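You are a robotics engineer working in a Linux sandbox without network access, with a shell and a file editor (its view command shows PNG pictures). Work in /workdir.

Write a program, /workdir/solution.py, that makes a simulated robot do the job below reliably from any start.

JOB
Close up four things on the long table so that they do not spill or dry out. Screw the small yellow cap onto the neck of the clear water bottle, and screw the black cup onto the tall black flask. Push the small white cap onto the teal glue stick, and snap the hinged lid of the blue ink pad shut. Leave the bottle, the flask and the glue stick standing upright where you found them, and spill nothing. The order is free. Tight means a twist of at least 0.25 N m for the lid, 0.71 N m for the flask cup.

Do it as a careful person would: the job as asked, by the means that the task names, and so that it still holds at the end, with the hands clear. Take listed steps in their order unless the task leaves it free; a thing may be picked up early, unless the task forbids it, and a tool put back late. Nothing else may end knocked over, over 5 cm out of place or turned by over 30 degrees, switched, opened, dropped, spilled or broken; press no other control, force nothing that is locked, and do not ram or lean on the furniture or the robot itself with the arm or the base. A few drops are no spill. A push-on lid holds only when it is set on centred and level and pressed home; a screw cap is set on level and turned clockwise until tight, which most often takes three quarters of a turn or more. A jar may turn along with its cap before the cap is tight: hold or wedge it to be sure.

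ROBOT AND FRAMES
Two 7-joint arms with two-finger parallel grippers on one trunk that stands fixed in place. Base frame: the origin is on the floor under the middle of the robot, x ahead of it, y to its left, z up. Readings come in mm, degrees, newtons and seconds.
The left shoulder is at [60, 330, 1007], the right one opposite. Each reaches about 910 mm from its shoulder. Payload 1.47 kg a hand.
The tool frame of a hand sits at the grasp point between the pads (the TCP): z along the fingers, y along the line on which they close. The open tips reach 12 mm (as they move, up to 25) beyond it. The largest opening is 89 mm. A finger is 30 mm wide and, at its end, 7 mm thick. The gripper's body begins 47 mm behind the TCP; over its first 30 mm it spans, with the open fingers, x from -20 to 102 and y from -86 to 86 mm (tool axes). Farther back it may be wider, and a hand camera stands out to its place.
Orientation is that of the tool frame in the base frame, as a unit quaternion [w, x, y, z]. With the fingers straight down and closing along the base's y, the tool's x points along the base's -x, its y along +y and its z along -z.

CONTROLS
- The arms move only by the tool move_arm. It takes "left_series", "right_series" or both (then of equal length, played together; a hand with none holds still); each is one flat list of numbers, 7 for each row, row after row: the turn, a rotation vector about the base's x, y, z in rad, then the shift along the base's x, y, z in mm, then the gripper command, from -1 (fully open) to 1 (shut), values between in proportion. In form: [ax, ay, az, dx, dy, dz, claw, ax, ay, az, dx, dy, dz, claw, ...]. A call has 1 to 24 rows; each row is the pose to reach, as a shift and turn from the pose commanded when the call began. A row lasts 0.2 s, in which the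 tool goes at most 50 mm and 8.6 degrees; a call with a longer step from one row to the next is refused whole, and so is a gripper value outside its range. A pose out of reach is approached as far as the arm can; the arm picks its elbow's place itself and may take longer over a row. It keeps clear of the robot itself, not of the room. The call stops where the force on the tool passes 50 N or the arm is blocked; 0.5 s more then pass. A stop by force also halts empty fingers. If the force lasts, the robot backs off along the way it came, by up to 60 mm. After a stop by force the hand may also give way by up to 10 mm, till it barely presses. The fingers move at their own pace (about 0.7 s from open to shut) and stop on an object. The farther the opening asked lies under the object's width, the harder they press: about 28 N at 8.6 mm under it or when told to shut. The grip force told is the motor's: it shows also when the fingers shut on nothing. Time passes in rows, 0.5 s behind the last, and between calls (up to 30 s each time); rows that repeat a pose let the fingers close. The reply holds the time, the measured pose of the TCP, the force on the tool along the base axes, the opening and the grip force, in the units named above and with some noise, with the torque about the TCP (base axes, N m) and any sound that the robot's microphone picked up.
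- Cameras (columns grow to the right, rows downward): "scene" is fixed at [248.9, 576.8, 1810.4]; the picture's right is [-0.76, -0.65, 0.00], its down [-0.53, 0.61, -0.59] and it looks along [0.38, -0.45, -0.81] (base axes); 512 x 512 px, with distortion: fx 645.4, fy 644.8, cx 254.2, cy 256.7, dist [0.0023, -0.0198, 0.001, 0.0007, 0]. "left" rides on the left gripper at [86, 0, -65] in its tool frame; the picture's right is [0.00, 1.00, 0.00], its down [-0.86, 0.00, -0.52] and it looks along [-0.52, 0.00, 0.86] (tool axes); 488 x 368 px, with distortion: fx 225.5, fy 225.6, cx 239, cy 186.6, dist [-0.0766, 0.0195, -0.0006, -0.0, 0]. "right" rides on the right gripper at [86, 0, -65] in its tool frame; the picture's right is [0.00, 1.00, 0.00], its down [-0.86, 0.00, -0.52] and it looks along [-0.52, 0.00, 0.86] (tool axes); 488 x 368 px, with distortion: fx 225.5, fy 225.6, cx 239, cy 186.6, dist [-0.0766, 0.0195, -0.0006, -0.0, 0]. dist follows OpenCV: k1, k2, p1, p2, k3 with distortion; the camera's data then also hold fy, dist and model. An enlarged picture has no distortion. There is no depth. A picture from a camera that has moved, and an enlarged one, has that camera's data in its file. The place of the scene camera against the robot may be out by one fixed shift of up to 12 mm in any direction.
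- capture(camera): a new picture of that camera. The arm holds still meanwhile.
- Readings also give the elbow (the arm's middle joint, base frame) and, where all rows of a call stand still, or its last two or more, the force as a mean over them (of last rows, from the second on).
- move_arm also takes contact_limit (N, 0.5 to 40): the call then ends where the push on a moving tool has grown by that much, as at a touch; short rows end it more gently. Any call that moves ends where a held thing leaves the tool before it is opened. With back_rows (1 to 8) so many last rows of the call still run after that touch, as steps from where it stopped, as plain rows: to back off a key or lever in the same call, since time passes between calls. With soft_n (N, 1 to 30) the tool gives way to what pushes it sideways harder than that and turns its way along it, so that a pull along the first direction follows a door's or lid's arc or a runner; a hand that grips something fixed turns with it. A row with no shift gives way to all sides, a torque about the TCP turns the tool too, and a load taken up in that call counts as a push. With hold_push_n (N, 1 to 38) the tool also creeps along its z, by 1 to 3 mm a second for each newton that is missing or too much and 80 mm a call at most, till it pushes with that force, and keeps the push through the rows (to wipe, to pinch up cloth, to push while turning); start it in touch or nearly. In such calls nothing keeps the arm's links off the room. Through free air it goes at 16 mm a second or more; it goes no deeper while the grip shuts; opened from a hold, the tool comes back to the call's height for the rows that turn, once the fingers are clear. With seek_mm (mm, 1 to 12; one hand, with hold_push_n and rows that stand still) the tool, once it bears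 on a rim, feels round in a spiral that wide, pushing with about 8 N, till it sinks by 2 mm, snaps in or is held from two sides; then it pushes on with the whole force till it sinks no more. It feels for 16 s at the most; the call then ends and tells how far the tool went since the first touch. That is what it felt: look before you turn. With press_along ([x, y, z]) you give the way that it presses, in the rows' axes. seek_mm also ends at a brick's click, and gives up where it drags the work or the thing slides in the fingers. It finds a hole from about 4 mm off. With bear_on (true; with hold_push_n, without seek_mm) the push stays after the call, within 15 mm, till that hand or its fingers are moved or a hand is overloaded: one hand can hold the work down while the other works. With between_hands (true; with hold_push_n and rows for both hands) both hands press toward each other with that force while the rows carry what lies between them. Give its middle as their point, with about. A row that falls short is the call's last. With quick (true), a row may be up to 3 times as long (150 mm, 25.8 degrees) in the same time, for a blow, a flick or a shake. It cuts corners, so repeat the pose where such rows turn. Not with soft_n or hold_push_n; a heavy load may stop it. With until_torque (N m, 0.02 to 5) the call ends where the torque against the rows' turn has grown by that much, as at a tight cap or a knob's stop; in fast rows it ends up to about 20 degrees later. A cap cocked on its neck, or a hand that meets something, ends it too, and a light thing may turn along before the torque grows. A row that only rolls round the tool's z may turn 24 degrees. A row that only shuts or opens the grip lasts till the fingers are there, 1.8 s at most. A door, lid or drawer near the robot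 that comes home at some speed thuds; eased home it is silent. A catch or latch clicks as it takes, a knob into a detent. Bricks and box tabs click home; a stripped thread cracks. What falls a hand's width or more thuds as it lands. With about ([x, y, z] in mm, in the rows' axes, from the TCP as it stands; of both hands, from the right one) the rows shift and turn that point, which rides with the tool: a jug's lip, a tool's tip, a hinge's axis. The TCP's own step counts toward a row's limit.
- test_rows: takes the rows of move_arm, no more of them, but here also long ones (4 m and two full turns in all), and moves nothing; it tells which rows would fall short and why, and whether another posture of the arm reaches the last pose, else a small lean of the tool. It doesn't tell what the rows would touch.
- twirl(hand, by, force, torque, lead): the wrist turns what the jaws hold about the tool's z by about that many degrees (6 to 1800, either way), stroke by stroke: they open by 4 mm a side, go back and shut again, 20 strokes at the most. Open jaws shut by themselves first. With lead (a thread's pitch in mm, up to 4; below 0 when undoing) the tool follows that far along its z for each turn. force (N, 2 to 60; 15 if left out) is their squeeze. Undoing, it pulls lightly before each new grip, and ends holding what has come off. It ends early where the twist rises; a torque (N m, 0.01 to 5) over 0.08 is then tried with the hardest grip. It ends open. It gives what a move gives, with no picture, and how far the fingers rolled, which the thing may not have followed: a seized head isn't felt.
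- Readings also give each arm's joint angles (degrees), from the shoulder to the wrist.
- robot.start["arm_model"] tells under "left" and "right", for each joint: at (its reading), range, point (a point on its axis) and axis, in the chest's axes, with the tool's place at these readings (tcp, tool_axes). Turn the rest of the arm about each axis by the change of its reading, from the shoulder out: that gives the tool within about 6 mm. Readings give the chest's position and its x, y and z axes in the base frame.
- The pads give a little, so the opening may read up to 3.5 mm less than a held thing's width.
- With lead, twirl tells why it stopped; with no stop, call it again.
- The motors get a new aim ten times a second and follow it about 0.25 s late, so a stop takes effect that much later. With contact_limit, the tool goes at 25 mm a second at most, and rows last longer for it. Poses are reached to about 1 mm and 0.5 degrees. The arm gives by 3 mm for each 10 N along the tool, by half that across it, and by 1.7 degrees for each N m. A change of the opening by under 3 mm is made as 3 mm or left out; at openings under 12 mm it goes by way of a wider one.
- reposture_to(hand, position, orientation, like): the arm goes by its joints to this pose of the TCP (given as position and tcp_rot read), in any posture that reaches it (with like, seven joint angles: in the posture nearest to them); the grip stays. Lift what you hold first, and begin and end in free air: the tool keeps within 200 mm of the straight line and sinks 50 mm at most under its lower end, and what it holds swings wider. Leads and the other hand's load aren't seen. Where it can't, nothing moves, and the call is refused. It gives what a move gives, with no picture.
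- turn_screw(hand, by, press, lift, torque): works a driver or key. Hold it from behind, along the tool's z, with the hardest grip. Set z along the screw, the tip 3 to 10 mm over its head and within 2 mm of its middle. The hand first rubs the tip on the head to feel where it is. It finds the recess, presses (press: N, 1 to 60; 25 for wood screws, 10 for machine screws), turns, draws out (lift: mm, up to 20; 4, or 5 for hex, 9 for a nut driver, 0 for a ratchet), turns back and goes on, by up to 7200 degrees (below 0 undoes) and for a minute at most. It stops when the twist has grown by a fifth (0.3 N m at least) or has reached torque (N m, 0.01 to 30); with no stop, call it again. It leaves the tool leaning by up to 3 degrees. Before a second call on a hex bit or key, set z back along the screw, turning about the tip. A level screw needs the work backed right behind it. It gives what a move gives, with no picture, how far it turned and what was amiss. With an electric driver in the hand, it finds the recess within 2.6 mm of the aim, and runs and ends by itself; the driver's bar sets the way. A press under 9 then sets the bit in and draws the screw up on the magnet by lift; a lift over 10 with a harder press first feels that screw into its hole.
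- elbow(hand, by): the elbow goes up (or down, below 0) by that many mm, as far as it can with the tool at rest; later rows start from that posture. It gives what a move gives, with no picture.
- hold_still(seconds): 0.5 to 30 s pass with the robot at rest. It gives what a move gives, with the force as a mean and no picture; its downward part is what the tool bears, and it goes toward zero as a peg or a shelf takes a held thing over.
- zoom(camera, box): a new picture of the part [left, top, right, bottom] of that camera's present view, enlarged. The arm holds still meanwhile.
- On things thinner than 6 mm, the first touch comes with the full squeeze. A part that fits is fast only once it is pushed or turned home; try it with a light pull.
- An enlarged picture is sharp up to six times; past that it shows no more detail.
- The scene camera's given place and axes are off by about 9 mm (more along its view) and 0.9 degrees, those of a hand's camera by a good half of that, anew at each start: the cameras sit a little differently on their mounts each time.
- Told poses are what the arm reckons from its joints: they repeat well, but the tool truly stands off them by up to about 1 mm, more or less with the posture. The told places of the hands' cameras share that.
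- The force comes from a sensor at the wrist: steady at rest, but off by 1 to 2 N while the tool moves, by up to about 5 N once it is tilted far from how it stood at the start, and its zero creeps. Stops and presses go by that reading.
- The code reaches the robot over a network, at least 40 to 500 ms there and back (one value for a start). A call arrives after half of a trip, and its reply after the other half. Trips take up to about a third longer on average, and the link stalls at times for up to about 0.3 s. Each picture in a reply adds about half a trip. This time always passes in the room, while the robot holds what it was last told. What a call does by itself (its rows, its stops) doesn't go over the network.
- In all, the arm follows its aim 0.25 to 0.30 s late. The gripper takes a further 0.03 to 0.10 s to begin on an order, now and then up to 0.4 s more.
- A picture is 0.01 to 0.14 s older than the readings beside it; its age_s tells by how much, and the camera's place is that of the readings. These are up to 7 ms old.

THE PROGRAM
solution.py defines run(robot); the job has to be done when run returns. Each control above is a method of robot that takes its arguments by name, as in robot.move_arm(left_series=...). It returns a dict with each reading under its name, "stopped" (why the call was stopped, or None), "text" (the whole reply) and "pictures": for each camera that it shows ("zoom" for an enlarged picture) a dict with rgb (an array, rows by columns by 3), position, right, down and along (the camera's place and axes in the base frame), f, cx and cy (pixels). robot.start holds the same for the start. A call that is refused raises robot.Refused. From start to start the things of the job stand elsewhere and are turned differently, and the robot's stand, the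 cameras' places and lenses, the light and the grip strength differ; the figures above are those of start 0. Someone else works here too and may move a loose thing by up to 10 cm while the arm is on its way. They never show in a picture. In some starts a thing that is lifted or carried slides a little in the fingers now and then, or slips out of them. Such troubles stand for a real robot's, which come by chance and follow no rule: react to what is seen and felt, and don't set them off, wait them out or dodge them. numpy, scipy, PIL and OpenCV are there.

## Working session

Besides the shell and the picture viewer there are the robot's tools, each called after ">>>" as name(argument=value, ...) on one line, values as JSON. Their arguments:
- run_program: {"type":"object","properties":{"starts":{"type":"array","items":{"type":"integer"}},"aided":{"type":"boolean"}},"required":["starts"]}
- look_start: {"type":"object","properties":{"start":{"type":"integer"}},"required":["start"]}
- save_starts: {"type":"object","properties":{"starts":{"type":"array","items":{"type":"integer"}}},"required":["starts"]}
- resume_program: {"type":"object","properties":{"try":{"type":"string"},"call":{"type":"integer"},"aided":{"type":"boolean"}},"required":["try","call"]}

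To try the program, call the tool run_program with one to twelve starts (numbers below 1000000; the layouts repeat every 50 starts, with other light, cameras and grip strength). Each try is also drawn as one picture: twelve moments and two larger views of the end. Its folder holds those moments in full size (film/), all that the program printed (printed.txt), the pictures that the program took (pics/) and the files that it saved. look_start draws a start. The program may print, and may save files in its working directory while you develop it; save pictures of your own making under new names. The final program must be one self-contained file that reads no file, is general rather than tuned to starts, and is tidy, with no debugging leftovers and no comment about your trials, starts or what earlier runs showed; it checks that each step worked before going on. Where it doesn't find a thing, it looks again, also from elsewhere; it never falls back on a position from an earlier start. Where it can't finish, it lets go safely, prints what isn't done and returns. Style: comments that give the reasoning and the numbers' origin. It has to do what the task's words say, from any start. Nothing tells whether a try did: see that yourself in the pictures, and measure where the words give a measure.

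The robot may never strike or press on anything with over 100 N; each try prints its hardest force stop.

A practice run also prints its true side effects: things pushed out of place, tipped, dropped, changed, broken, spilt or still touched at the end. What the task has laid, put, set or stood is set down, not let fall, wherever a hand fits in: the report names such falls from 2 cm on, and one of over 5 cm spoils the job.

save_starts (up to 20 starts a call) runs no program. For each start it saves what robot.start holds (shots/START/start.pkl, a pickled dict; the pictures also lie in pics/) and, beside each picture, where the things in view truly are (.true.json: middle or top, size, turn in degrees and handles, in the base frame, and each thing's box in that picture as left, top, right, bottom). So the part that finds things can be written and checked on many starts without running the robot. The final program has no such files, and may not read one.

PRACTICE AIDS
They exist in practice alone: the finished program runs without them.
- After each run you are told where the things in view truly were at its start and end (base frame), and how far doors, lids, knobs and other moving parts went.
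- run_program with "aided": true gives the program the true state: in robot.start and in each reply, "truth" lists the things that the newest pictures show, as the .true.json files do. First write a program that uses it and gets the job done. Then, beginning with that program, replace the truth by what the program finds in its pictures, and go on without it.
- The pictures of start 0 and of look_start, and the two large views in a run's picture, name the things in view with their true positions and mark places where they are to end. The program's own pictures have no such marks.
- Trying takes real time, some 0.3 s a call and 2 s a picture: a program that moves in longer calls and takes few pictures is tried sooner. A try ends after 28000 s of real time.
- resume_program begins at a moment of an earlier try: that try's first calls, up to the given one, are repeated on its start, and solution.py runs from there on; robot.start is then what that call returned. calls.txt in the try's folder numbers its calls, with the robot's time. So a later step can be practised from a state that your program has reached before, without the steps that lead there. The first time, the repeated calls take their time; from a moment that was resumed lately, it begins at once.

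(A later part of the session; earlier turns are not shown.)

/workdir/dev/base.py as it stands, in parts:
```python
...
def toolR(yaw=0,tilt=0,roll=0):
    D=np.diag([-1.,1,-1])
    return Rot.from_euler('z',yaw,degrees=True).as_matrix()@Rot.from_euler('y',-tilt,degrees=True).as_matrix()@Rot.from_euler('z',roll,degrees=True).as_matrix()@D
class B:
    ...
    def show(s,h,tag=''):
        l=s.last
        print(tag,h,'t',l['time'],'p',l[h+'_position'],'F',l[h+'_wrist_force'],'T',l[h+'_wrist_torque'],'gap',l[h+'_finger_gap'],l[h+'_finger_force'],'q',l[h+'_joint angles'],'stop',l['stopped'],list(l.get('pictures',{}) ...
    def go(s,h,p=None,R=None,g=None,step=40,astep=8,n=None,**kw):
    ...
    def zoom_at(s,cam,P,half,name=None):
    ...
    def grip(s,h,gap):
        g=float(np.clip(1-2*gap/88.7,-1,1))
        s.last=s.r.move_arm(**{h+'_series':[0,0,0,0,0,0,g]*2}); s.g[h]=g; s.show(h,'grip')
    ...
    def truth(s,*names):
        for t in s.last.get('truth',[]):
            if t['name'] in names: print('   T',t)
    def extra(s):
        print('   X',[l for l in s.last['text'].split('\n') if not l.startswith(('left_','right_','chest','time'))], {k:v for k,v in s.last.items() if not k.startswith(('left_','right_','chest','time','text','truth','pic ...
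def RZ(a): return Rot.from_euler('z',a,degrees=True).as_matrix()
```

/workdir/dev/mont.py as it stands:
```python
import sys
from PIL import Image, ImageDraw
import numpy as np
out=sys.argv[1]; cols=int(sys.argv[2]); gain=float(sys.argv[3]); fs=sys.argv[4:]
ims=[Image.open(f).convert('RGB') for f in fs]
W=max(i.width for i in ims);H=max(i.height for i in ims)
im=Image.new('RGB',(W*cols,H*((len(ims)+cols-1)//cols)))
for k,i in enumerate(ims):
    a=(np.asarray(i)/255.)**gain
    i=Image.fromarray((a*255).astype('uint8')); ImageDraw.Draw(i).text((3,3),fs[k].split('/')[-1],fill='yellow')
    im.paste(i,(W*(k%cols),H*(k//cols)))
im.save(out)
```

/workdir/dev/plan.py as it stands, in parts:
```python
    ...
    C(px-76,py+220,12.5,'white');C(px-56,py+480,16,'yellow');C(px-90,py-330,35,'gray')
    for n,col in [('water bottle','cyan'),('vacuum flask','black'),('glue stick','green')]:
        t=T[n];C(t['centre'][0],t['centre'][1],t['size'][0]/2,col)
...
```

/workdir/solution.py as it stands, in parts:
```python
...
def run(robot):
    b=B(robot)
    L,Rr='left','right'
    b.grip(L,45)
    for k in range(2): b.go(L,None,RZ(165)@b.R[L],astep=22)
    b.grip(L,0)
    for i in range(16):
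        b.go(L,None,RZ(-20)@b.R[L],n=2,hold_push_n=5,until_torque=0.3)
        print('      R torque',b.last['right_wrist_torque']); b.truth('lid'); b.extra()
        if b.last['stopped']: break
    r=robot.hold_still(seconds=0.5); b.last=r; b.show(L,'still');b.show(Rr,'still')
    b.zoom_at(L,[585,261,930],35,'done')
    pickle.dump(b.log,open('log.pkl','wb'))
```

```bash
cd /workdir; cat > dev/last.sh <<'E'
d=$(ls -d runs/* | tail -1); echo $d; grep -v "^zoom" $d/printed.txt | sed 's/q \[.*, \(.*\)\] stop/j7 \1 stop/; s/None \[\]//; s/.size.: \[[^]]*\], //; s/.name.: //; s/\.0\b//g; s/"left joints allow[^"]*"//; s/"right joints allow[^"]*"//' | grep -v "X \[\] {'stopped': None}" | cut -c1-${1:-260}
E
sh dev/last.sh | head -70
```

```text
runs/007_start44
grip left t 38.3 p [585, 261.4, 952.3] F [-0.1, 0.1, 0.3] T [-0.02, -0.02, 0] gap 44.7 0.1 j7 -175.4 stop 
go left t 40.6 p [585.1, 261.7, 950.9] F [0, 0.1, 0.5] T [-0.02, 0, -0.01] gap 44.7 0.1 j7 -11.1 stop 
go left t 42.9 p [585.2, 262, 949.9] F [0, 0.2, 0.1] T [-0.03, 0.01, 0.01] gap 44.7 0.1 j7 151.3 stop 
grip left t 44.4 p [585.3, 261.1, 950.3] F [0.3, 0.1, 0] T [-0.03, 0, 0] gap 31.5 28 j7 151.4 stop 
go left t 45.4 p [585.4, 261, 950.1] F [-1.3, 0.6, 4.4] T [0.02, 0.06, 0.01] gap 31.5 28.4 j7 131.9 stop 
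      R torque [-0.14, 0.27, -0.04]
   T {'lid', 'centre': [585, 261, 932], 'yaw': -157, 'tilt': 0, 'foot_top_z': [926, 939]}
   X [] {'stopped': None, "left joints allow a turn about the tool's z of": [310, -70]}
go left t 46.5 p [585.5, 260.9, 949.9] F [-1.6, 1.3, 4.7] T [0.02, 0.09, 0.03] gap 31.5 27.8 j7 111.9 stop 
      R torque [-0.08, 0.23, -0.06]
   T {'lid', 'centre': [585, 261, 932], 'yaw': -177, 'tilt': 0, 'foot_top_z': [926, 939]}
   X [] {'stopped': None, "left joints allow a turn about the tool's z of": [290, -90]}
go left t 47.6 p [585.6, 260.9, 949.5] F [-1.3, 1.3, 4.7] T [-0.05, -0.1, 0.03] gap 31.5 28.4 j7 91.9 stop 
      R torque [-0.1, 0.21, -0.06]
   T {'lid', 'centre': [585, 261, 932], 'yaw': 163, 'tilt': 0, 'foot_top_z': [925, 939]}
   X [] {'stopped': None, "left joints allow a turn about the tool's z of": [270, -110]}
go left t 48.7 p [585.4, 260.9, 949.3] F [-1.4, 0.9, 5.1] T [-0.06, 0.06, 0.04] gap 31.5 28.1 j7 72 stop 
      R torque [-0.09, 0.21, -0.08]
   T {'lid', 'centre': [585, 261, 932], 'yaw': 143, 'tilt': 0, 'foot_top_z': [925, 938]}
   X [] {'stopped': None, "left joints allow a turn about the tool's z of": [250, -130]}
go left t 49.8 p [585.5, 260.9, 949.1] F [-0.9, 0.9, 3.3] T [-0.01, 0.06, 0.02] gap 31.5 27.9 j7 52.5 stop 
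      R torque [-0.13, 0.22, -0.08]
   T {'lid', 'centre': [586, 261, 932], 'yaw': 123, 'tilt': 0, 'foot_top_z': [925, 938]}
   X [] {'stopped': None, "left joints allow a turn about the tool's z of": [230, -150]}
go left t 50.9 p [585.5, 260.8, 948.9] F [-1.2, 1.1, 4.4] T [0.01, 0.07, 0.02] gap 31.2 27.8 j7 32.5 stop 
      R torque [-0.1, 0.23, -0.07]
   T {'lid', 'centre': [585, 261, 931], 'yaw': 103, 'tilt': 0, 'foot_top_z': [925, 938]}
   X [] {'stopped': None, "left joints allow a turn about the tool's z of": [210, -170]}
go left t 51.9 p [585.3, 261, 948.7] F [-1.1, 1.1, 4.8] T [-0.03, 0.08, 0.01] gap 31.2 27.8 j7 12.8 stop 
      R torque [-0.09, 0.21, -0.05]
   T {'lid', 'centre': [585, 261, 931], 'yaw': 84, 'tilt': 0, 'foot_top_z': [925, 938]}
   X [] {'stopped': None, "left joints allow a turn about the tool's z of": [190, -190]}
go left t 53 p [585.3, 261.2, 948.5] F [-0.7, 0.3, 5.2] T [0.03, 0.15, 0.04] gap 31.2 27.9 j7 -7.6 stop 
      R torque [-0.15, 0.19, -0.1]
   T {'lid', 'centre': [585, 261, 931], 'yaw': 64, 'tilt': 0, 'foot_top_z': [924, 937]}
   X [] {'stopped': None, "left joints allow a turn about the tool's z of": [170, -210]}
go left t 54.1 p [585.2, 261.3, 948.3] F [-1.2, 0.6, 3.2] T [-0.02, 0.09, 0.03] gap 31.2 27.7 j7 -27.1 stop 
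      R torque [-0.14, 0.2, -0.08]
   T {'lid', 'centre': [585, 261, 931], 'yaw': 44, 'tilt': 0, 'foot_top_z': [924, 937]}
   X [] {'stopped': None, "left joints allow a turn about the tool's z of": [150, -230]}
go left t 55.2 p [585.3, 261.3, 948] F [-0.6, 1.1, 4.9] T [0, 0.15, 0.03] gap 31.2 27.9 j7 -47.3 stop 
      R torque [-0.19, 0.2, -0.07]
   T {'lid', 'centre': [585, 261, 930], 'yaw': 24, 'tilt': 0, 'foot_top_z': [924, 937]}
   X [] {'stopped': None, "left joints allow a turn about the tool's z of": [130, -250]}
go left t 56.3 p [585.3, 261.3, 947.8] F [-0.3, 0.5, 4.7] T [0.01, 0.09, 0.18] gap 31.2 27.6 j7 -66.8 stop 
      R torque [-0.16, 0.18, -0.22]
   T {'lid', 'centre': [585, 261, 930], 'yaw': 4, 'tilt': 0, 'foot_top_z': [924, 937]}
   X [] {'stopped': None, "left joints allow a turn about the tool's z of": [110, -270]}
go left t 57.4 p [585.8, 261, 947.4] F [-0.7, 0.3, 4.9] T [0.05, 0.15, 0.46] gap 31.2 27.7 j7 -86.4 stop 
      R torque [-0.14, 0.2, -0.48]
   T {'lid', 'centre': [585, 261, 930], 'yaw': -15, 'tilt': 0, 'foot_top_z': [923, 937]}
   X [] {'stopped': None, "left joints allow a turn about the tool's z of": [90, -290]}
go left t 58.5 p [585.6, 260.9, 947.1] F [-1.2, -1.8, 3.1] T [0, -0.03, 0.53] gap 31.5 28 j7 -106 stop 
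      R torque [-0.23, 0.19, -0.6]
   T {'lid', 'centre': [585, 261, 930], 'yaw': -18, 'tilt': 0, 'foot_top_z': [923, 937]}
   X [] {'stopped': None, "left joints allow a turn about the tool's z of": [70, -310]}
go left t 59.5 p [586.2, 261, 947.3] F [1.7, -1.3, 4.6] T [0.03, -0.04, 0.67] gap 31.2 28 j7 -125.6 stop 
      R torque [-0.21, 0.07, -0.73]
   T {'lid', 'centre': [584, 261, 930], 'yaw': -19, 'tilt': 0, 'foot_top_z': [923, 937]}
   X [] {'stopped': None, "left joints allow a turn about the tool's z of": [50, -330]}
go left t 60.6 p [584.6, 260.4, 947.3] F [-2.7, -0.2, 5.3] T [-0.06, 0.01, 0.45] gap 31.2 28 j7 -145.9 stop 
      R torque [-0.13, 0.3, -0.47]
   T {'lid', 'centre': [586, 260, 930], 'yaw': -18, 'tilt': 0, 'foot_top_z': [923, 937]}
   X [] {'stopped': None, "left joints allow a turn about the tool's z of": [30, -350]}
go left t 61.7 p [585.6, 260, 947.3] F [3.1, -2.1, 4.4] T [-0.02, -0.04, 0.42] gap 31.2 28.2 j7 -165.8 stop 
      R torque [-0.39, -0.25, -0.46]
   T {'lid', 'centre': [583, 262, 930], 'yaw': -18, 'tilt': 1, 'foot_top_z': [923, 937]}
   X [] {'stopped': None, "left joints allow a turn about the tool's z of": [10, -360]}
still left t 62.9 p [585.8, 259.9, 947.3] F [3.1, -2.2, 4.5] T [-0.01, -0.02, 0.39] gap 31.2 28.2 j7 -165.9 stop 
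```

```bash
cd /workdir; grep -o "stopped in row.*" runs/006_start44/printed.txt | head -2; cat > dev/kin.py <<'E'
import numpy as np
from scipy.spatial.transform import Rotation as Rot
class Kin:
    def __init__(s,start,h):
        m=start['arm_model'][h]; o=np.array(start['chest position']); A=np.array(start['chest axes']).T
        s.at=np.array(m['at']); s.rng=np.array(m['range']); s.pt=np.array(m['point'])@A.T+o; s.ax=np.array(m['axis'])@A.T
        s.ax/=np.linalg.norm(s.ax,axis=1)[:,None]
        s.tcp=A@m['tcp']+o; s.R=A@np.array(m['tool_axes']).T
    def fk(s,q):
        Rs=Rot.from_rotvec(s.ax*np.radians(q-s.at)[:,None]).as_matrix()
        R=np.eye(3);t=np.zeros(3);P=[];W=[]
        for i in range(7):
            P.append(R@s.pt[i]+t);W.append(R@s.ax[i])
            t=t+R@(s.pt[i]-Rs[i]@s.pt[i]);R=R@Rs[i]
        return R@s.tcp+t,R@s.R,np.array(P),np.array(W)
    def ik(s,p,R,q,it=60):
        q=np.array(q,float)
        for _ in range(it):
            p0,R0,P,W=s.fk(q)
            e=np.r_[(p-p0)/300,Rot.from_matrix(R@R0.T).as_rotvec()]
            if np.linalg.norm(e)<1e-3: return q
            J=np.r_[np.cross(W,p0-P).T/300,W.T]
            e*=min(1,0.4/np.linalg.norm(e))
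            q=np.clip(q+np.degrees(J.T@np.linalg.solve(J@J.T+0.003*np.eye(6),e)),s.rng[:,0]+5,s.rng[:,1]-5)
        return None
E
python3 - <<'E'
import sys,pickle; sys.path.insert(0,'/workdir/dev')
from kin import *
np.set_printoptions(precision=2,suppress=True,linewidth=150)
for s in [0,44]:
  st=pickle.load(open(f'/workdir/shots/{s}/start.pkl','rb'))
  for h in ['left','right']:
    k=Kin(st,h); p,R,P,W=k.fk(np.zeros(7)); print(h,p,R.ravel()); print(np.c_[P,W])
k=Kin(st,'right'); print(k.fk(np.array([52.8, 51.8, -2.9, 80.6, -149.1, 29.7, -20.8]))[::2])
for s in range(0,50,3):
  st=pickle.load(open(f'/workdir/shots/{s}/start.pkl','rb')); print(s,st['left_joint angles'],st['right_joint angles'])
E
```

```text
stopped in row 8 (left hand): the force on the tool changed by as much as was asked; the commanded pose now lies on the row's line, as far along as the tool got []
left [ -40.85  330.01 1889.25] [-1. -0.  0.  0. -1. -0.  0. -0.  1.]
[[  60.17  330.09 1006.9     0.      0.     -1.  ]
 [  60.17  330.09 1006.9     0.      1.      0.  ]
 [  60.17  330.12 1299.92   -0.      0.     -1.  ]
 [ 112.6   330.07 1299.92    0.      1.      0.  ]
 [  35.14  330.06 1642.43   -0.      0.     -1.  ]
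 [  35.14  330.06 1642.43    0.      1.     -0.  ]
 [ -40.88  330.06 1739.45   -0.      0.     -1.  ]]
right [ -40.91 -329.87 1889.24] [-1. -0. -0.  0. -1. -0. -0. -0.  1.]
[[  60.03 -329.91 1006.9     0.      0.      1.  ]
 [  60.03 -329.91 1006.9     0.      1.      0.  ]
 [  60.05 -329.92 1299.91    0.     -0.      1.  ]
 [ 112.53 -329.95 1299.93    0.      1.     -0.  ]
 [  35.02 -329.94 1642.46   -0.     -0.      1.  ]
 [  35.02 -329.94 1642.46    0.      1.      0.  ]
 [ -40.95 -329.88 1739.44   -0.     -0.      1.  ]]
left [ -41.14  329.8  1889.43] [-1. -0.  0.  0. -1.  0.  0.  0.  1.]
[[  59.87  329.89 1007.      0.      0.     -1.  ]
 [  59.87  329.89 1007.      0.      1.      0.  ]
 [  59.87  329.91 1300.02   -0.     -0.     -1.  ]
 [ 112.35  329.83 1300.      0.      1.      0.  ]
 [  34.83  329.9  1642.53   -0.      0.     -1.  ]
 [  34.83  329.9  1642.53    0.      1.      0.  ]
 [ -41.18  329.87 1739.63   -0.     -0.     -1.  ]]
right [ -41.2  -330.14 1889.28] [-1. -0.  0.  0. -1.  0.  0.  0.  1.]
[[  59.73 -330.11 1007.      0.      0.      1.  ]
 [  59.73 -330.11 1007.      0.      1.      0.  ]
 [  59.72 -330.1  1300.02    0.     -0.      1.  ]
 [ 112.24 -330.05 1299.99    0.      1.     -0.  ]
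 [  34.75 -330.04 1642.51   -0.      0.      1.  ]
 [  34.75 -330.04 1642.51    0.      1.     -0.  ]
 [ -41.2  -330.09 1739.48    0.      0.      1.  ]]
(array([582.39, 258.94, 840.73]), array([[  59.73, -330.11, 1007.  ],
       [  59.73, -330.11, 1007.  ],
       [ 198.97, -146.72, 1188.22],
       [ 220.65, -122.48, 1146.97],
       [ 418.19,  110.4 ,  973.56],
       [ 418.19,  110.4 ,  973.56],
       [ 464.05,  175.83,  879.81]]))
0 [-33.7, -10.5, -6.8, 91.7, -1.2, 98.8, 139.5] [57.4, -22.7, -19.2, 105.8, -7.3, 95.6, -141.1]
3 [53.4, -15.6, -15.0, 98.0, -4.0, 97.1, -141.5] [56.3, -26.5, -19.1, 114.1, -8.4, 91.0, -141.1]
6 [75.8, -30.0, -31.3, 109.3, -15.1, 96.6, -133.8] [59.9, -17.8, -20.5, 95.8, -6.3, 100.8, -140.9]
9 [-49.8, -11.7, 1.0, 95.5, 0.2, 96.1, 131.2] [61.9, -27.0, -23.2, 116.7, -10.3, 88.4, -138.7]
12 [67.2, -30.4, -25.8, 107.7, -12.9, 100.0, -137.7] [51.8, -17.1, -13.4, 110.0, -3.9, 86.6, -140.9]
15 [66.4, -19.8, -25.2, 96.0, -8.5, 101.9, -139.3] [70.0, -30.2, -27.1, 103.8, -13.6, 103.1, -137.1]
18 [-43.6, -12.1, -5.0, 97.2, -1.1, 94.9, 131.5] [42.6, -10.6, -5.9, 87.9, -1.1, 102.7, -143.4]
21 [50.4, -18.3, -13.2, 103.1, -4.1, 94.7, -142.5] [69.0, -33.5, -27.3, 113.4, -14.8, 96.8, -136.0]
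24 [46.2, -20.4, -10.8, 104.9, -3.7, 95.2, -144.2] [65.2, -21.5, -24.4, 96.7, -9.0, 102.9, -139.7]
27 [65.0, -41.7, -32.5, 111.7, -21.6, 104.2, -146.0] [51.8, -16.1, -13.7, 100.1, -3.8, 95.5, -141.8]
30 [45.9, -18.4, -9.3, 112.5, -3.0, 85.8, -142.7] [69.4, -34.2, -26.4, 106.5, -14.9, 104.3, -136.7]
33 [66.9, -41.4, -25.2, 115.7, -16.7, 102.3, -136.2] [26.9, 1.9, 6.2, 83.7, 0.0, 94.4, -146.7]
36 [-43.5, -9.5, -7.9, 88.1, -1.3, 101.4, 128.4] [52.5, -17.1, -14.3, 103.6, -4.2, 93.1, -141.4]
39 [58.1, -19.4, -19.4, 98.2, -6.5, 100.1, -141.4] [61.9, -28.0, -23.0, 114.3, -10.6, 91.8, -139.0]
42 [69.4, -36.6, -27.3, 115.1, -16.0, 98.0, -135.4] [58.7, -17.9, -19.5, 98.5, -5.9, 98.5, -140.8]
45 [54.6, -27.6, -18.1, 106.6, -8.4, 99.7, -143.0] [61.6, -24.7, -22.4, 111.2, -9.1, 91.7, -139.2]
48 [59.8, -26.7, -21.4, 111.6, -9.5, 93.5, -140.1] [57.4, -15.7, -18.5, 94.5, -5.0, 100.5, -141.3]
```

```bash
cd /workdir; cat >> dev/base.py <<'E'
def repost(b,h,p,R,seed=None):
    k=Kin(b.r.start,h); p=np.array(p,float); sg=1 if h=='right' else -1
    az=np.degrees(np.arctan2(p[1]+330*sg,p[0]-60)); best=None
    for sd in ([seed] if seed else [[az*sg,10,0,100,j5,j6,j7] for j5,j6 in((0,70),(150,30),(-150,30)) for j7 in(-120,0,120)]):
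        q=k.ik(p,R,sd)
        if q is None: continue
        c=np.sum(np.maximum(0,35-np.minimum(q-k.rng[:,0],k.rng[:,1]-q))**2)+0.1*q[2]**2
        if best is None or c<best[0]: best=(c,q)
    x,y,z,w=Rot.from_matrix(R).as_quat()
    b.last=b.r.reposture_to(hand=h,position=[float(a) for a in p],orientation=[float(a) for a in (w,x,y,z)],like=[float(a) for a in best[1]])
    b.p[h]=p;b.R[h]=R; print('like',best[1].round()); b.show(h,'repost'); b.extra()
E
cat dev/kin.py dev/base.py > solution.py; cat >> solution.py <<'E'
def run(robot):
    b=B(robot)
    L,Rr='left','right'
    F=np.array([584,-206,0.]); Z=np.array([0,0,1.])
    R=toolR(12,35,180)
    repost(b,Rr,[400,-250,1080],R)
    b.go(Rr,F+Z*1040-R[:,2]*50); r=robot.capture(camera=Rr); b.log.append(('c',r))
    b.zoom_at(Rr,F+Z*940,70,'flask')
    b.go(Rr,F+Z*950-R[:,2]*70); b.go(Rr,F+Z*950,step=20); b.grip(Rr,0)
    b.go(Rr,F+Z*960,step=4); b.last=robot.hold_still(seconds=0.5); b.show(Rr,'weigh'); b.truth('vacuum flask')
    b.go(Rr,F+Z*960+[30,60,0],step=12); b.last=robot.capture(camera=Rr); b.truth('vacuum flask')
    b.go(Rr,F+Z*945+[30,60,0],step=2,contact_limit=4);  b.grip(Rr,89); b.truth('vacuum flask')
    F=F+[30,60,0]
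    b.go(Rr,F+Z*950-R[:,2]*90); b.go(Rr,[400,-300,1080])
    repost(b,Rr,[400,-300,1080],toolR(0,0,180))
    b.go(Rr,[630,-398,1050]); b.go(Rr,[630,-398,880]); b.zoom_at(Rr,[630,-398,760],60,'cup'); b.go(Rr,[630,-398,775],step=20); b.grip(Rr,0)
    b.go(Rr,[630,-398,1060]); b.last=robot.hold_still(seconds=0.5); b.show(Rr,'weigh')
    Rh=toolR(-30,76); zt=Rh[:,2]; hz=zt*[1,1,0]/np.linalg.norm(zt[:2]); c=F+Z*840
    repost(b,L,c-hz*200+Z*220,Rh); b.go(L,c-hz*130); r=robot.capture(camera=L); b.log.append(('c',r))
    b.go(L,c-hz*4,step=20); b.grip(L,0)
    b.go(Rr,F+Z*1050); b.last=robot.capture(camera=Rr); b.log.append(('c',b.last)); b.truth('vacuum flask','flask cup')
    b.zoom_at('scene',F+Z*950+[-50,0,0],220,'both')
    j7=b.last.get('right_joint angles')
    b.go(Rr,None,RZ(165)@b.R[Rr],astep=22)
    b.go(Rr,F+Z*955,contact_limit=4,step=5); b.truth('flask cup')
    for i in range(16):
        b.go(Rr,None,RZ(-20)@b.R[Rr],n=2,hold_push_n=5)
        print('      L torque',b.last['left_wrist_torque']); b.truth('flask cup'); b.extra()
        if b.last['stopped'] or b.last['right_wrist_torque'][2]>0.95: break
    r=robot.hold_still(seconds=0.5); b.last=r; b.show(L,'still');b.show(Rr,'still')
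    pickle.dump(b.log,open('log.pkl','wb'))
E
```

```text
(no output)
```

>>> run_program(starts=[44], aided=true)

```text
start 44: the program ran to its end; ended at 76 s after 50 calls; force stops 0; side effects: flask/cap on the floor; flask is still touched; picture: runs/008_start44/film.png
truly, at the start (base frame, mm): water bottle middle [585.0, 261.0, 826.0], turned 82.0 degrees; vacuum flask middle [584.0, -206.0, 846.0], turned 163.0 degrees; glue stick middle [669.0, 65.0, 764.0], turned -69.0 degrees; ink pad lid middle [717.0, -60.0, 764.0], turned to 100.0 degrees (shut 0.0, open 174.0)
truly, at the end (base frame, mm): water bottle middle [585.0, 261.0, 826.0], turned 82.0 degrees; vacuum flask middle [615.0, -146.0, 847.0], turned 163.0 degrees; glue stick middle [669.0, 65.0, 764.0], turned -69.0 degrees; ink pad lid middle [719.0, -59.0, 764.0], turned to 100.5 degrees (shut 0.0, open 174.0); ink pad middle [672.0, -59.0, 725.0], turned -90.0 degrees; glue stick cap middle [630.0, 160.0, 734.0], turned -90.0 degrees; rubber stamp middle [805.0, -501.0, 759.0], turned -82.0 degrees; index card middle [650.0, -555.0, 720.0], turned -6.0 degrees
truly, parts that move: ink pad lid turns from 0 (shut) to 174 (open) degrees: 100 at the start, 100 to 100.5 on the way, 100.5 at the end; dial turns from 0 (shut) to 355 (open) degrees: 0 at the start, 0 to 0 on the way, 0 at the end
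z of: [130.0, -240.0]"] {'stopped': None, "right joints allow a turn about the tool's z of": [130.0, -240.0]}
go right t 69.6 p [613.8, -146.2, 949.5] F [-1.3, -2.0, 5.5] T [0.09, 0.02, 0.07] gap 0.0 22.2 q [23.9, 22.8, -6.8, 90.1, 3.0, 67.1, 71.5] stop None []
      L torque [0.22, -0.05, -0.03]
   X ["right joints allow a turn about the tool's z of: [110.0, -260.0]"] {'stopped': None, "right joints allow a turn about the tool's z of": [110.0, -260.0]}
go right t 70.7 p [614.0, -145.8, 949.7] F [-1.5, -2.1, 5.2] T [0.12, -0.15, 0.0] gap 0.0 21.6 q [26.0, 23.1, -9.5, 89.8, 4.4, 67.4, 90.8] stop None []
      L torque [0.16, 0.05, 0.05]
   X ["right joints allow a turn about the tool's z of: [90.0, -280.0]"] {'stopped': None, "right joints allow a turn about the tool's z of": [90.0, -280.0]}
go right t 71.8 p [614.4, -146.1, 949.2] F [1.4, -1.4, 3.8] T [0.09, 0.04, 0.05] gap 0.0 21.4 q [28.3, 23.3, -12.3, 89.7, 5.5, 67.6, 110.2] stop None []
      L torque [0.13, 0.14, -0.04]
   X ["right joints allow a turn about the tool's z of: [70.0, -300.0]"] {'stopped': None, "right joints allow a turn about the tool's z of": [70.0, -300.0]}
go right t 72.9 p [614.1, -146.2, 949.3] F [1.1, -1.9, 4.6] T [0.05, -0.05, 0.0] gap 0.0 21.7 q [30.7, 23.4, -15.1, 89.9, 6.5, 67.4, 129.4] stop None []
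      L torque [0.12, 0.23, -0.04]
   X ["right joints allow a turn about the tool's z of: [50.0, -320.0]"] {'stopped': None, "right joints allow a turn about the tool's z of": [50.0, -320.0]}
go right t 74.0 p [614.4, -146.6, 949.4] F [1.5, -2.0, 5.2] T [0.05, 0.04, 0.07] gap 0.0 21.9 q [32.7, 23.7, -17.9, 89.8, 8.1, 67.6, 148.3] stop None []
      L torque [0.12, 0.13, -0.03]
   X ["right joints allow a turn about the tool's z of: [30.0, -340.0]"] {'stopped': None, "right joints allow a turn about the tool's z of": [30.0, -340.0]}
go right t 75.1 p [614.3, -146.2, 949.4] F [1.4, -0.9, 4.9] T [0.06, 0.04, 0.0] gap 0.0 21.8 q [35.0, 24.1, -20.8, 89.7, 9.4, 67.9, 167.5] stop None []
      L torque [0.24, 0.08, 0.04]
   X ["right joints allow a turn about the tool's z of: [10.0, -360.0]"] {'stopped': None, "right joints allow a turn about the tool's z of": [10.0, -360.0]}
still left t 76.2 p [610.1, -143.5, 839.9] F [-2.3, 3.9, 1.6] T [0.05, 0.12, -0.14] gap 74.1 28.3 q [43.6, 41.3, -0.1, 100.5, -159.0, 39.3, -13.2] stop None []
still right t 76.2 p [614.2, -146.3, 949.4] F [0.8, -1.3, 5.1] T [0.08, 0.03, 0.07] gap 0.0 22.3 q [35.0, 24.1, -20.8, 89.7, 9.4, 67.9, 167.6] stop None []
```

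```bash
cd /workdir; sh dev/last.sh 200 | grep -v "X \[\]" | head -75; d=$(ls -d runs/* | tail -1); python3 dev/mont.py dev/m.png 4 0.7 $(ls $d/pics/*.png | grep -v 000_)
```

```text
runs/008_start44
like [ 13. -54.   1. 154.  -1.  45.   2.]
repost right t 3.7 p [399.9, -249.9, 1080] F [0.1, 0.2, 0.2] T [-0.05, 0.01, -0.03] gap 88.8 0.1 j7 1.5 stop 
go right t 6.1 p [555.8, -211.9, 1081.6] F [0.3, 0.1, 0.4] T [-0.04, 0.04, -0.02] gap 88.8 0 j7 2 stop 
go right t 8.5 p [544.8, -213.9, 1007.4] F [0, 0.1, 0.4] T [-0.02, 0.02, -0.01] gap 88.8 0 j7 2.5 stop 
go right t 9.9 p [584.9, -206.4, 950.3] F [0.1, 0.2, 0.5] T [-0.04, 0.03, -0.01] gap 88.8 0 j7 3.9 stop 
grip right t 11.4 p [584.7, -206.6, 950.3] F [0.2, 0.1, 0.6] T [-0.03, 0.06, -0.02] gap 55.5 28.1 j7 4.1 stop 
go right t 12.7 p [584.1, -205.9, 960.3] F [-0.1, 0.1, -6.1] T [-0.05, 0.06, -0.02] gap 55.2 28.2 j7 3.9 stop 
weigh right t 13.8 p [584.5, -205.9, 960.1] F [0.1, 0.2, -6.9] T [-0.04, 0.04, -0.02] gap 55.2 28.5 j7 3.8 stop 
   T {'vacuum flask', 'centre': [585, -205, 856], 'yaw': 163, 'tilt': 1, 'foot_top_z': [729, 983]}
go right t 15.7 p [614.4, -145.8, 959.8] F [-0.2, 0.1, -6.7] T [-0.05, 0.02, -0.02] gap 55.2 27.8 j7 20.1 stop 
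   T {'vacuum flask', 'centre': [614, -145, 856], 'yaw': 163, 'tilt': 1, 'foot_top_z': [729, 983]}
go right t 18.2 p [614.1, -146.4, 951.2] F [-0.1, -0.3, -5.1] T [-0.01, 0.05, 0] gap 55.2 27.5 j7 21.2 stop stopped in row 8 (right hand): the force on the tool changed by as much as was asked; the co
grip right t 19.7 p [614.1, -146.4, 951.3] F [0.3, 0.1, 0.6] T [-0.04, 0.07, -0.01] gap 88.8 0 j7 21.5 stop 
   T {'vacuum flask', 'centre': [614, -147, 847], 'yaw': 163, 'tilt': 1, 'foot_top_z': [720, 974]}
go right t 21 p [563.3, -156.9, 1023.3] F [0.1, 0, 0.3] T [-0.02, 0.02, -0.01] gap 88.8 0.1 j7 14.8 stop 
go right t 22.8 p [399.9, -299.1, 1079.3] F [0.2, 0, 0.3] T [-0.02, 0.03, -0.02] gap 88.8 0 j7 -4 stop 
like [  5. -27.   0. 124.   0.  83.   5.]
repost right t 24.8 p [400.1, -299.6, 1080.5] F [-0.1, -0.3, 0.1] T [0.05, -0.02, 0] gap 88.8 0.1 j7 5.2 stop 
go right t 27 p [630.5, -397.7, 1049.5] F [0.1, -0.2, -0.2] T [0.02, 0, 0] gap 88.8 0 j7 -8.2 stop 
go right t 28.7 p [630.6, -398.4, 880.2] F [-0.3, -0.3, 0.3] T [0.05, -0.05, 0] gap 88.8 0 j7 -9 stop 
go right t 30.8 p [634.9, -399.6, 786.2] F [0, -0.7, 14.9] T [0.53, -0.02, -0.01] gap 86.4 0 j7 -10.7 stop 
grip right t 32.7 p [631, -398, 775.4] F [-0.1, 0, 0.1] T [0.01, 0, 0] gap 0 21 j7 -9.9 stop 
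go right t 35.8 p [630.1, -397.9, 1059.5] F [-0.1, 0, 0.2] T [0, -0.01, 0] gap 0 21.2 j7 -8.2 stop 
weigh right t 36.9 p [630, -397.9, 1059.7] F [-0.1, 0, 0.2] T [0, -0.01, 0] gap 0 20.7 j7 -8.2 stop 
like [  48.  -14.   -1.  138. -137.   25.  -36.]
repost left t 40.4 p [440.6, -46.4, 1059.5] F [-2, 0.6, 1.2] T [0.08, 0.07, 0.06] gap 88.8 0.1 j7 -35.4 stop 
go left t 42.3 p [501.5, -80.9, 840.4] F [-2.3, 0.7, 1.2] T [0.09, 0.09, 0.05] gap 88.8 0.1 j7 -9.8 stop 
go left t 44.6 p [610.3, -143.8, 839.6] F [-2.2, 0.8, 1.2] T [0.08, 0.08, 0.04] gap 88.8 0 j7 -13.2 stop 
grip left t 46.4 p [609.9, -143.9, 840.1] F [-2.9, -1.1, 1.4] T [0.06, 0.06, 0.02] gap 74.1 28.3 j7 -13 stop 
go right t 49.3 p [613.7, -146.5, 1050.4] F [-0.1, -0.2, 0] T [0.02, -0.01, -0.01] gap 0 20.6 j7 18.8 stop 
   T {'vacuum flask', 'centre': [615, -147, 847], 'yaw': 163, 'tilt': 1, 'foot_top_z': [720, 974]}
go right t 52 p [613.7, -146.7, 1049.7] F [0, -0.1, -0.1] T [0.02, -0.01, 0] gap 0 21.3 j7 -141.3 stop 
go right t 57.3 p [614.3, -146.1, 954.9] F [-0.1, -0.1, 0.1] T [0.01, -0.01, 0] gap 0 21.3 j7 -140.1 stop 
go right t 58.4 p [614, -146.4, 951.2] F [-0.5, -1.9, 0.4] T [0.06, -0.01, 0.01] gap 0 21.4 j7 -121 stop 
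      L torque [0.04, 0.07, 0.06]
go right t 59.5 p [614.4, -145.9, 949.9] F [-1, -2.2, 4.4] T [0.12, -0.1, 0.02] gap 0 21.2 j7 -101.7 stop 
      L torque [0.07, 0.02, 0.04]
go right t 60.7 p [614.1, -146.2, 949.9] F [-1.8, -2.1, 4.9] T [0.09, -0.07, 0.07] gap 0 21.5 j7 -82.6 stop 
      L torque [0.19, -0.01, 0]
go right t 62 p [614.2, -146.6, 949.6] F [-0.6, -2.5, 5.6] T [0.14, -0.07, 0.06] gap 0 22.3 j7 -63.3 stop 
      L torque [0.26, -0.03, 0.02]
go right t 63.1 p [614.1, -146.4, 949.5] F [-1.7, -2.3, 6] T [0.13, -0.02, 0.1] gap 0 22 j7 -44.2 stop 
      L torque [0.2, -0.01, -0.02]
go right t 64.2 p [613.7, -146.1, 949.5] F [-1.1, -1.8, 4.8] T [0.12, -0.06, 0.04] gap 0 21.7 j7 -24.8 stop 
      L torque [0.24, -0.01, 0.05]
go right t 65.2 p [613.9, -146.4, 949.5] F [-1.3, -2.3, 4.8] T [0.12, -0.05, 0.05] gap 0 22.1 j7 -5.8 stop 
      L torque [0.13, 0, 0]
go right t 66.3 p [614, -146.3, 949.6] F [-2.2, -2.8, 6] T [0.11, -0.04, 0.06] gap 0 22.7 j7 13.6 stop 
      L torque [0.16, 0.12, 0.03]
go right t 67.4 p [614.1, -146.1, 949.6] F [-1.5, -2.5, 5.4] T [0.12, -0.05, 0.08] gap 0 21.8 j7 33 stop 
      L torque [0.16, 0.02, -0.09]
go right t 68.5 p [613.9, -146.2, 949.6] F [-2.1, -2.4, 6.2] T [0.19, -0.07, 0.08] gap 0 22 j7 52.4 stop 
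      L torque [0.12, 0.09, -0.09]
go right t 69.6 p [613.8, -146.2, 949.5] F [-1.3, -2, 5.5] T [0.09, 0.02, 0.07] gap 0 22.2 j7 71.5 stop 
      L torque [0.22, -0.05, -0.03]
go right t 70.7 p [614, -145.8, 949.7] F [-1.5, -2.1, 5.2] T [0.12, -0.15, 0] gap 0 21.6 j7 90.8 stop 
      L torque [0.16, 0.05, 0.05]
go right t 71.8 p [614.4, -146.1, 949.2] F [1.4, -1.4, 3.8] T [0.09, 0.04, 0.05] gap 0 21.4 j7 110.2 stop 
      L torque [0.13, 0.14, -0.04]
go right t 72.9 p [614.1, -146.2, 949.3] F [1.1, -1.9, 4.6] T [0.05, -0.05, 0] gap 0 21.7 j7 129.4 stop 
      L torque [0.12, 0.23, -0.04]
go right t 74 p [614.4, -146.6, 949.4] F [1.5, -2, 5.2] T [0.05, 0.04, 0.07] gap 0 21.9 j7 148.3 stop 
      L torque [0.12, 0.13, -0.03]
go right t 75.1 p [614.3, -146.2, 949.4] F [1.4, -0.9, 4.9] T [0.06, 0.04, 0] gap 0 21.8 j7 167.5 stop 
      L torque [0.24, 0.08, 0.04]
still left t 76.2 p [610.1, -143.5, 839.9] F [-2.3, 3.9, 1.6] T [0.05, 0.12, -0.14] gap 74.1 28.3 j7 -13.2 stop 
still right t 76.2 p [614.2, -146.3, 949.4] F [0.8, -1.3, 5.1] T [0.08, 0.03, 0.07] gap 0 22.3 j7 167.6 stop 
```

View /workdir/dev/m.png

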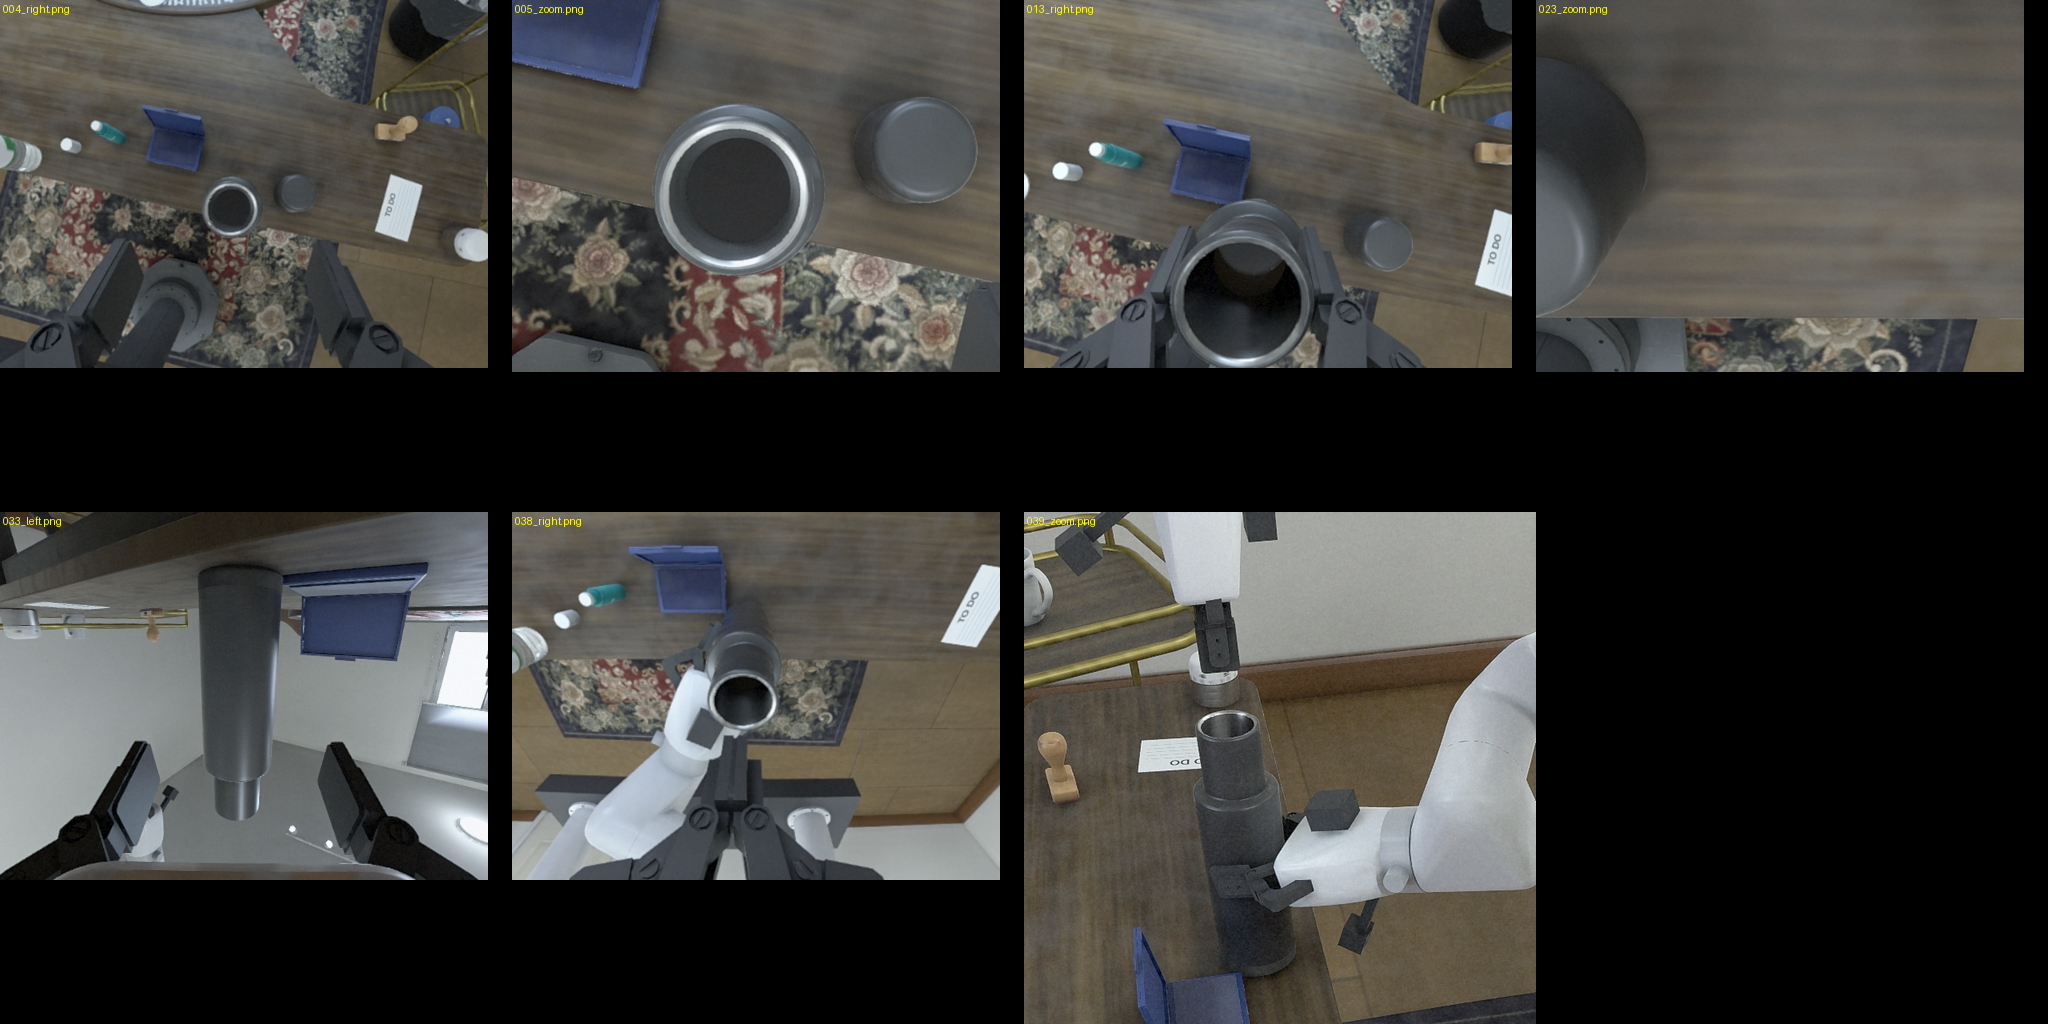

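```bash
cd /workdir; python3 - <<'E'
import pickle,numpy as np
L=pickle.load(open('runs/008_start44/log.pkl','rb'))
for n,r in L:
    print(n,[ (t['name'],t['centre']) for t in r.get('truth',[]) if 'cup' in t['name']])
def bp(c,u,v,z):
    d=c['along']+c['right']*(u-c['cx'])/c['f']+c['down']*(v-c['cy'])/c['f']; return c['position']+d*(z-c['position'][2])/d[2]
print(bp(L[0][1]['pictures']['right'],297,191,786), bp(L[1][1]['pictures']['zoom'],922-512,148,786))
import json
c={k:np.array(v) if isinstance(v,list) else v for k,v in json.load(open('runs/008_start44/pics/013_right.json')).items()}
print(bp(c,1387-1024,245,786))
E
```

```text
c [('flask cup', [630.0, -316.0, 753.0])]
flask [('flask cup', [630.0, -316.0, 753.0])]
cup [('flask cup', [630.0, -316.0, 753.0])]
c []
c []
both []
[ 627.05735607 -300.77602044  786.        ] [ 624.90367348 -302.55292874  786.        ]
[ 626.42273632 -295.5936619   786.        ]
```

```bash
cd /workdir; cat > dev/cam.py <<'E'
import numpy as np
def proj(c,P):
    d=np.asarray(P,float)-c['position']; z=d@c['along']; x=d@c['right']/z; y=d@c['down']/z
    if 'dist' in c:
        k1,k2,p1,p2,k3=c['dist']; r=x*x+y*y; s=1+r*(k1+r*(k2+r*k3))
        x,y=x*s+2*p1*x*y+p2*(r+2*x*x), y*s+p1*(r+2*y*y)+2*p2*x*y
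    return np.stack([c['cx']+c['f']*x,c['cy']+c.get('fy',c['f'])*y],-1)
E
python3 - <<'E'
import pickle,numpy as np,sys,cv2
sys.path.insert(0,'dev'); from cam import *
L=pickle.load(open('runs/008_start44/log.pkl','rb'))
st=pickle.load(open('shots/44/start.pkl','rb'))
a=np.linspace(0,2*np.pi,40)
out=[]
for c in [st['pictures']['right'],L[1][1]['pictures']['zoom'],L[2][1]['pictures']['zoom']]:
    im=((c['rgb']/255.)**.7*255).astype('uint8').copy()
    for x,y,r,z in [(630,-316,36,720),(630,-316,30,786),(584,-206,28,973),(584,-206,38,720)]:
        for u,v in proj(c,np.c_[x+r*np.cos(a),y+r*np.sin(a),z+0*a]): cv2.circle(im,(int(round(u)),int(round(v))),1,(255,0,0),-1)
    out.append(im[:368])
cv2.imwrite('dev/m.png',np.hstack(out)[...,::-1])
E
```

```text
(no output)
```

View /workdir/dev/m.png

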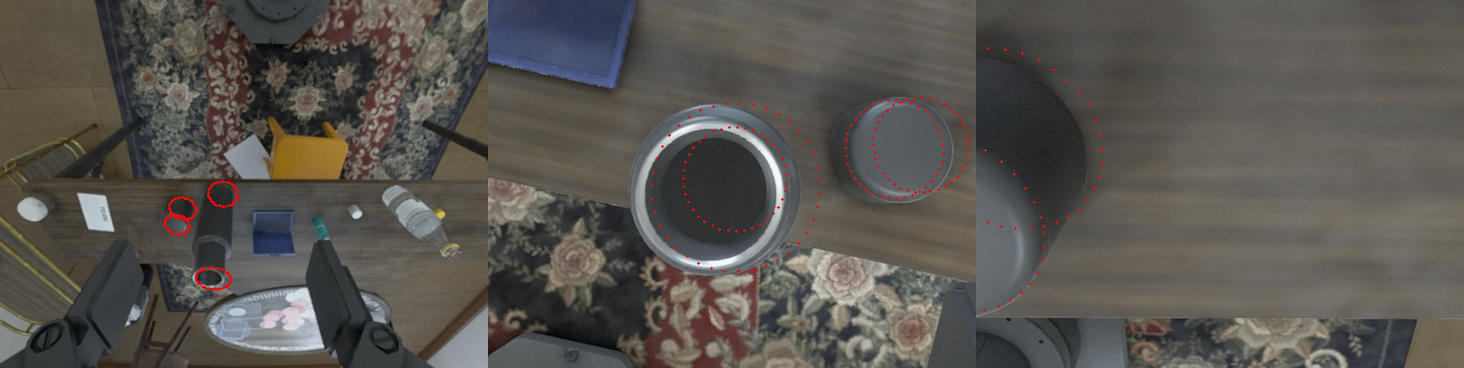

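```bash
cd /workdir; cat dev/kin.py dev/base.py > solution.py; cat >> solution.py <<'E'
def run(robot):
    b=B(robot)
    L,Rr='left','right'
    F=np.array([584,-206,0.]); Z=np.array([0,0,1.])
    # ink pad: closed fingers behind the lid, drawn toward the robot
    repost(b,L,[450,100,1080],toolR(-30,0,180)); b.grip(L,0)
    R=toolR(0,0,180)
    b.go(L,[600,-30,1000],toolR(-20,25,180)); b.go(L,[735,-40,850],toolR(0,20,180)); b.go(L,[735,-40,812],step=15); b.truth('ink pad lid')
    piv=np.array([706,-40,729.]); d=b.R[L][:,2]
    for a in [95,85,70,55,40,25]:
        tip=piv+62*np.array([-np.cos(np.radians(a)),0,np.sin(np.radians(a))])+14*np.array([np.sin(np.radians(a)),0,np.cos(np.radians(a))])
        b.go(L,tip-25*d,step=8); b.last=robot.capture(camera=L); print('   T',[(t['name'],t['centre'],t.get('now')) for t in b.last['truth'] if 'ink' in t['name']])
    b.go(L,[650,-50,790],toolR(0,0,180)); b.go(L,[650,-50,750],contact_limit=3,step=3); b.extra()
    for f in [5,10,15,20]:
        b.go(L,n=5,hold_push_n=f); b.extra()
        if 'click' in b.last['text']: break
    b.go(L,[650,-50,850]); b.last=robot.capture(camera=L); print('   T',[(t['name'],t['centre'],t.get('now')) for t in b.last['truth'] if 'ink' in t['name']])
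    b.zoom_at(L,[670,-60,730],70,'ink')
    # glue
    b.go(L,[630,160,1000],toolR(-20,30,180)); b.grip(L,50); d=b.R[L][:,2]
    b.go(L,np.array([630,160,745])-d*60); b.go(L,np.array([630,160,750]),step=15); b.grip(L,0)
    b.go(L,[630,160,860]); b.zoom_at(L,b.p[L]+[0,0,-10],35,'held'); b.go(L,[669,65,850]);b.zoom_at(L,b.p[L]+[0,0,-25],45,'over')
    b.go(L,[669,65,800],contact_limit=2,step=3); b.extra(); b.last=robot.capture(camera=L); b.truth('glue stick','glue stick cap')
    for i in range(10):
        b.go(L,b.p[L]-Z*1.5,n=2); b.extra()
        if b.last['left_wrist_force'][2]>25: break
    b.last=robot.capture(camera=L); b.truth('glue stick','glue stick cap')
    b.go(L,b.p[L]+Z*12,step=3); b.last=robot.capture(camera=L); b.truth('glue stick','glue stick cap')
    b.go(L,b.p[L]-Z*12,step=3,contact_limit=2); b.grip(L,50); b.go(L,b.p[L]-d*60); b.zoom_at(L,[669,65,790],45,'glued');b.go(L,[450,200,1080]); b.grip(L,89)
    # flask
    repost(b,Rr,[400,-300,1080],toolR(0,0,180))
    b.go(Rr,[630,-316,1050],toolR(0,0,90)); b.go(Rr,[630,-316,1050],toolR(0,0,180)); b.go(Rr,[630,-316,1050],toolR(-60,0,180)); b.go(Rr,[630,-316,880]); b.go(Rr,[630,-316,775],step=20); b.grip(Rr,0)
    b.go(Rr,[630,-316,1060]); b.last=robot.hold_still(seconds=0.5); b.show(Rr,'weigh')
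    Rh=toolR(-30,76); zt=Rh[:,2]; hz=zt*[1,1,0]/np.linalg.norm(zt[:2]); c=F+Z*840
    repost(b,L,c-hz*200+Z*220,Rh); b.go(L,c-hz*130)
    b.go(L,c-hz*4,step=20); b.grip(L,0)
    b.go(Rr,F+Z*1050); b.last=robot.capture(camera=Rr); b.log.append(('c',b.last)); b.truth('vacuum flask','flask cup')
    b.go(Rr,None,RZ(110)@b.R[Rr],astep=22);b.go(Rr,None,RZ(110)@b.R[Rr],astep=22)
    b.go(Rr,F+Z*955,contact_limit=4,step=5); b.truth('flask cup')
    for i in range(16):
        b.go(Rr,None,RZ(-20)@b.R[Rr],n=2,hold_push_n=5)
        b.truth('flask cup'); b.extra()
        if b.last['stopped'] or b.last['right_wrist_torque'][2]>0.95: break
    r=robot.hold_still(seconds=0.5); b.last=r; b.show(L,'still');b.show(Rr,'still')
    b.zoom_at('scene',F+Z*950+[-50,0,0],120,'both')
    pickle.dump(b.log,open('log.pkl','wb'))
    print(' '*3000)
E
```

```text
(no output)
```

>>> run_program(starts=[44], aided=true)

```text
start 44: the program ran to its end; ended at 129 s after 92 calls; force stops 0; side effects: glue stick/cap tipped; flask is still touched; flask/cap is still touched; picture: runs/009_start44/film.png
truly, at the start (base frame, mm): water bottle middle [585.0, 261.0, 826.0], turned 82.0 degrees; vacuum flask middle [584.0, -206.0, 846.0], turned 163.0 degrees; glue stick middle [669.0, 65.0, 764.0], turned -69.0 degrees; ink pad lid middle [717.0, -60.0, 764.0], turned to 100.0 degrees (shut 0.0, open 174.0)
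truly, at the end (base frame, mm): water bottle middle [582.0, 264.0, 826.0], turned 85.0 degrees; vacuum flask middle [584.0, -206.0, 847.0], turned 163.0 degrees; glue stick middle [669.0, 65.0, 764.0], turned -69.0 degrees; ink pad lid middle [671.0, -62.0, 734.0], turned to -0.0 degrees (shut 0.0, open 174.0); flask cup middle [584.0, -206.0, 952.0], turned 174.0 degrees; ink pad middle [672.0, -62.0, 725.0], turned -90.0 degrees; index card middle [650.0, -555.0, 720.0], turned -6.0 degrees; rubber stamp middle [805.0, -501.0, 759.0], turned -82.0 degrees; glue stick cap middle [606.0, 188.0, 732.0], turned -162.0 degrees
truly, parts that move: ink pad lid turns from 0 (shut) to 174 (open) degrees: 100 at the start, -0 to 100 on the way, -0 at the end; dial turns from 0 (shut) to 355 (open) degrees: 0 at the start, 0 to 0 on the way, 0 at the end
```

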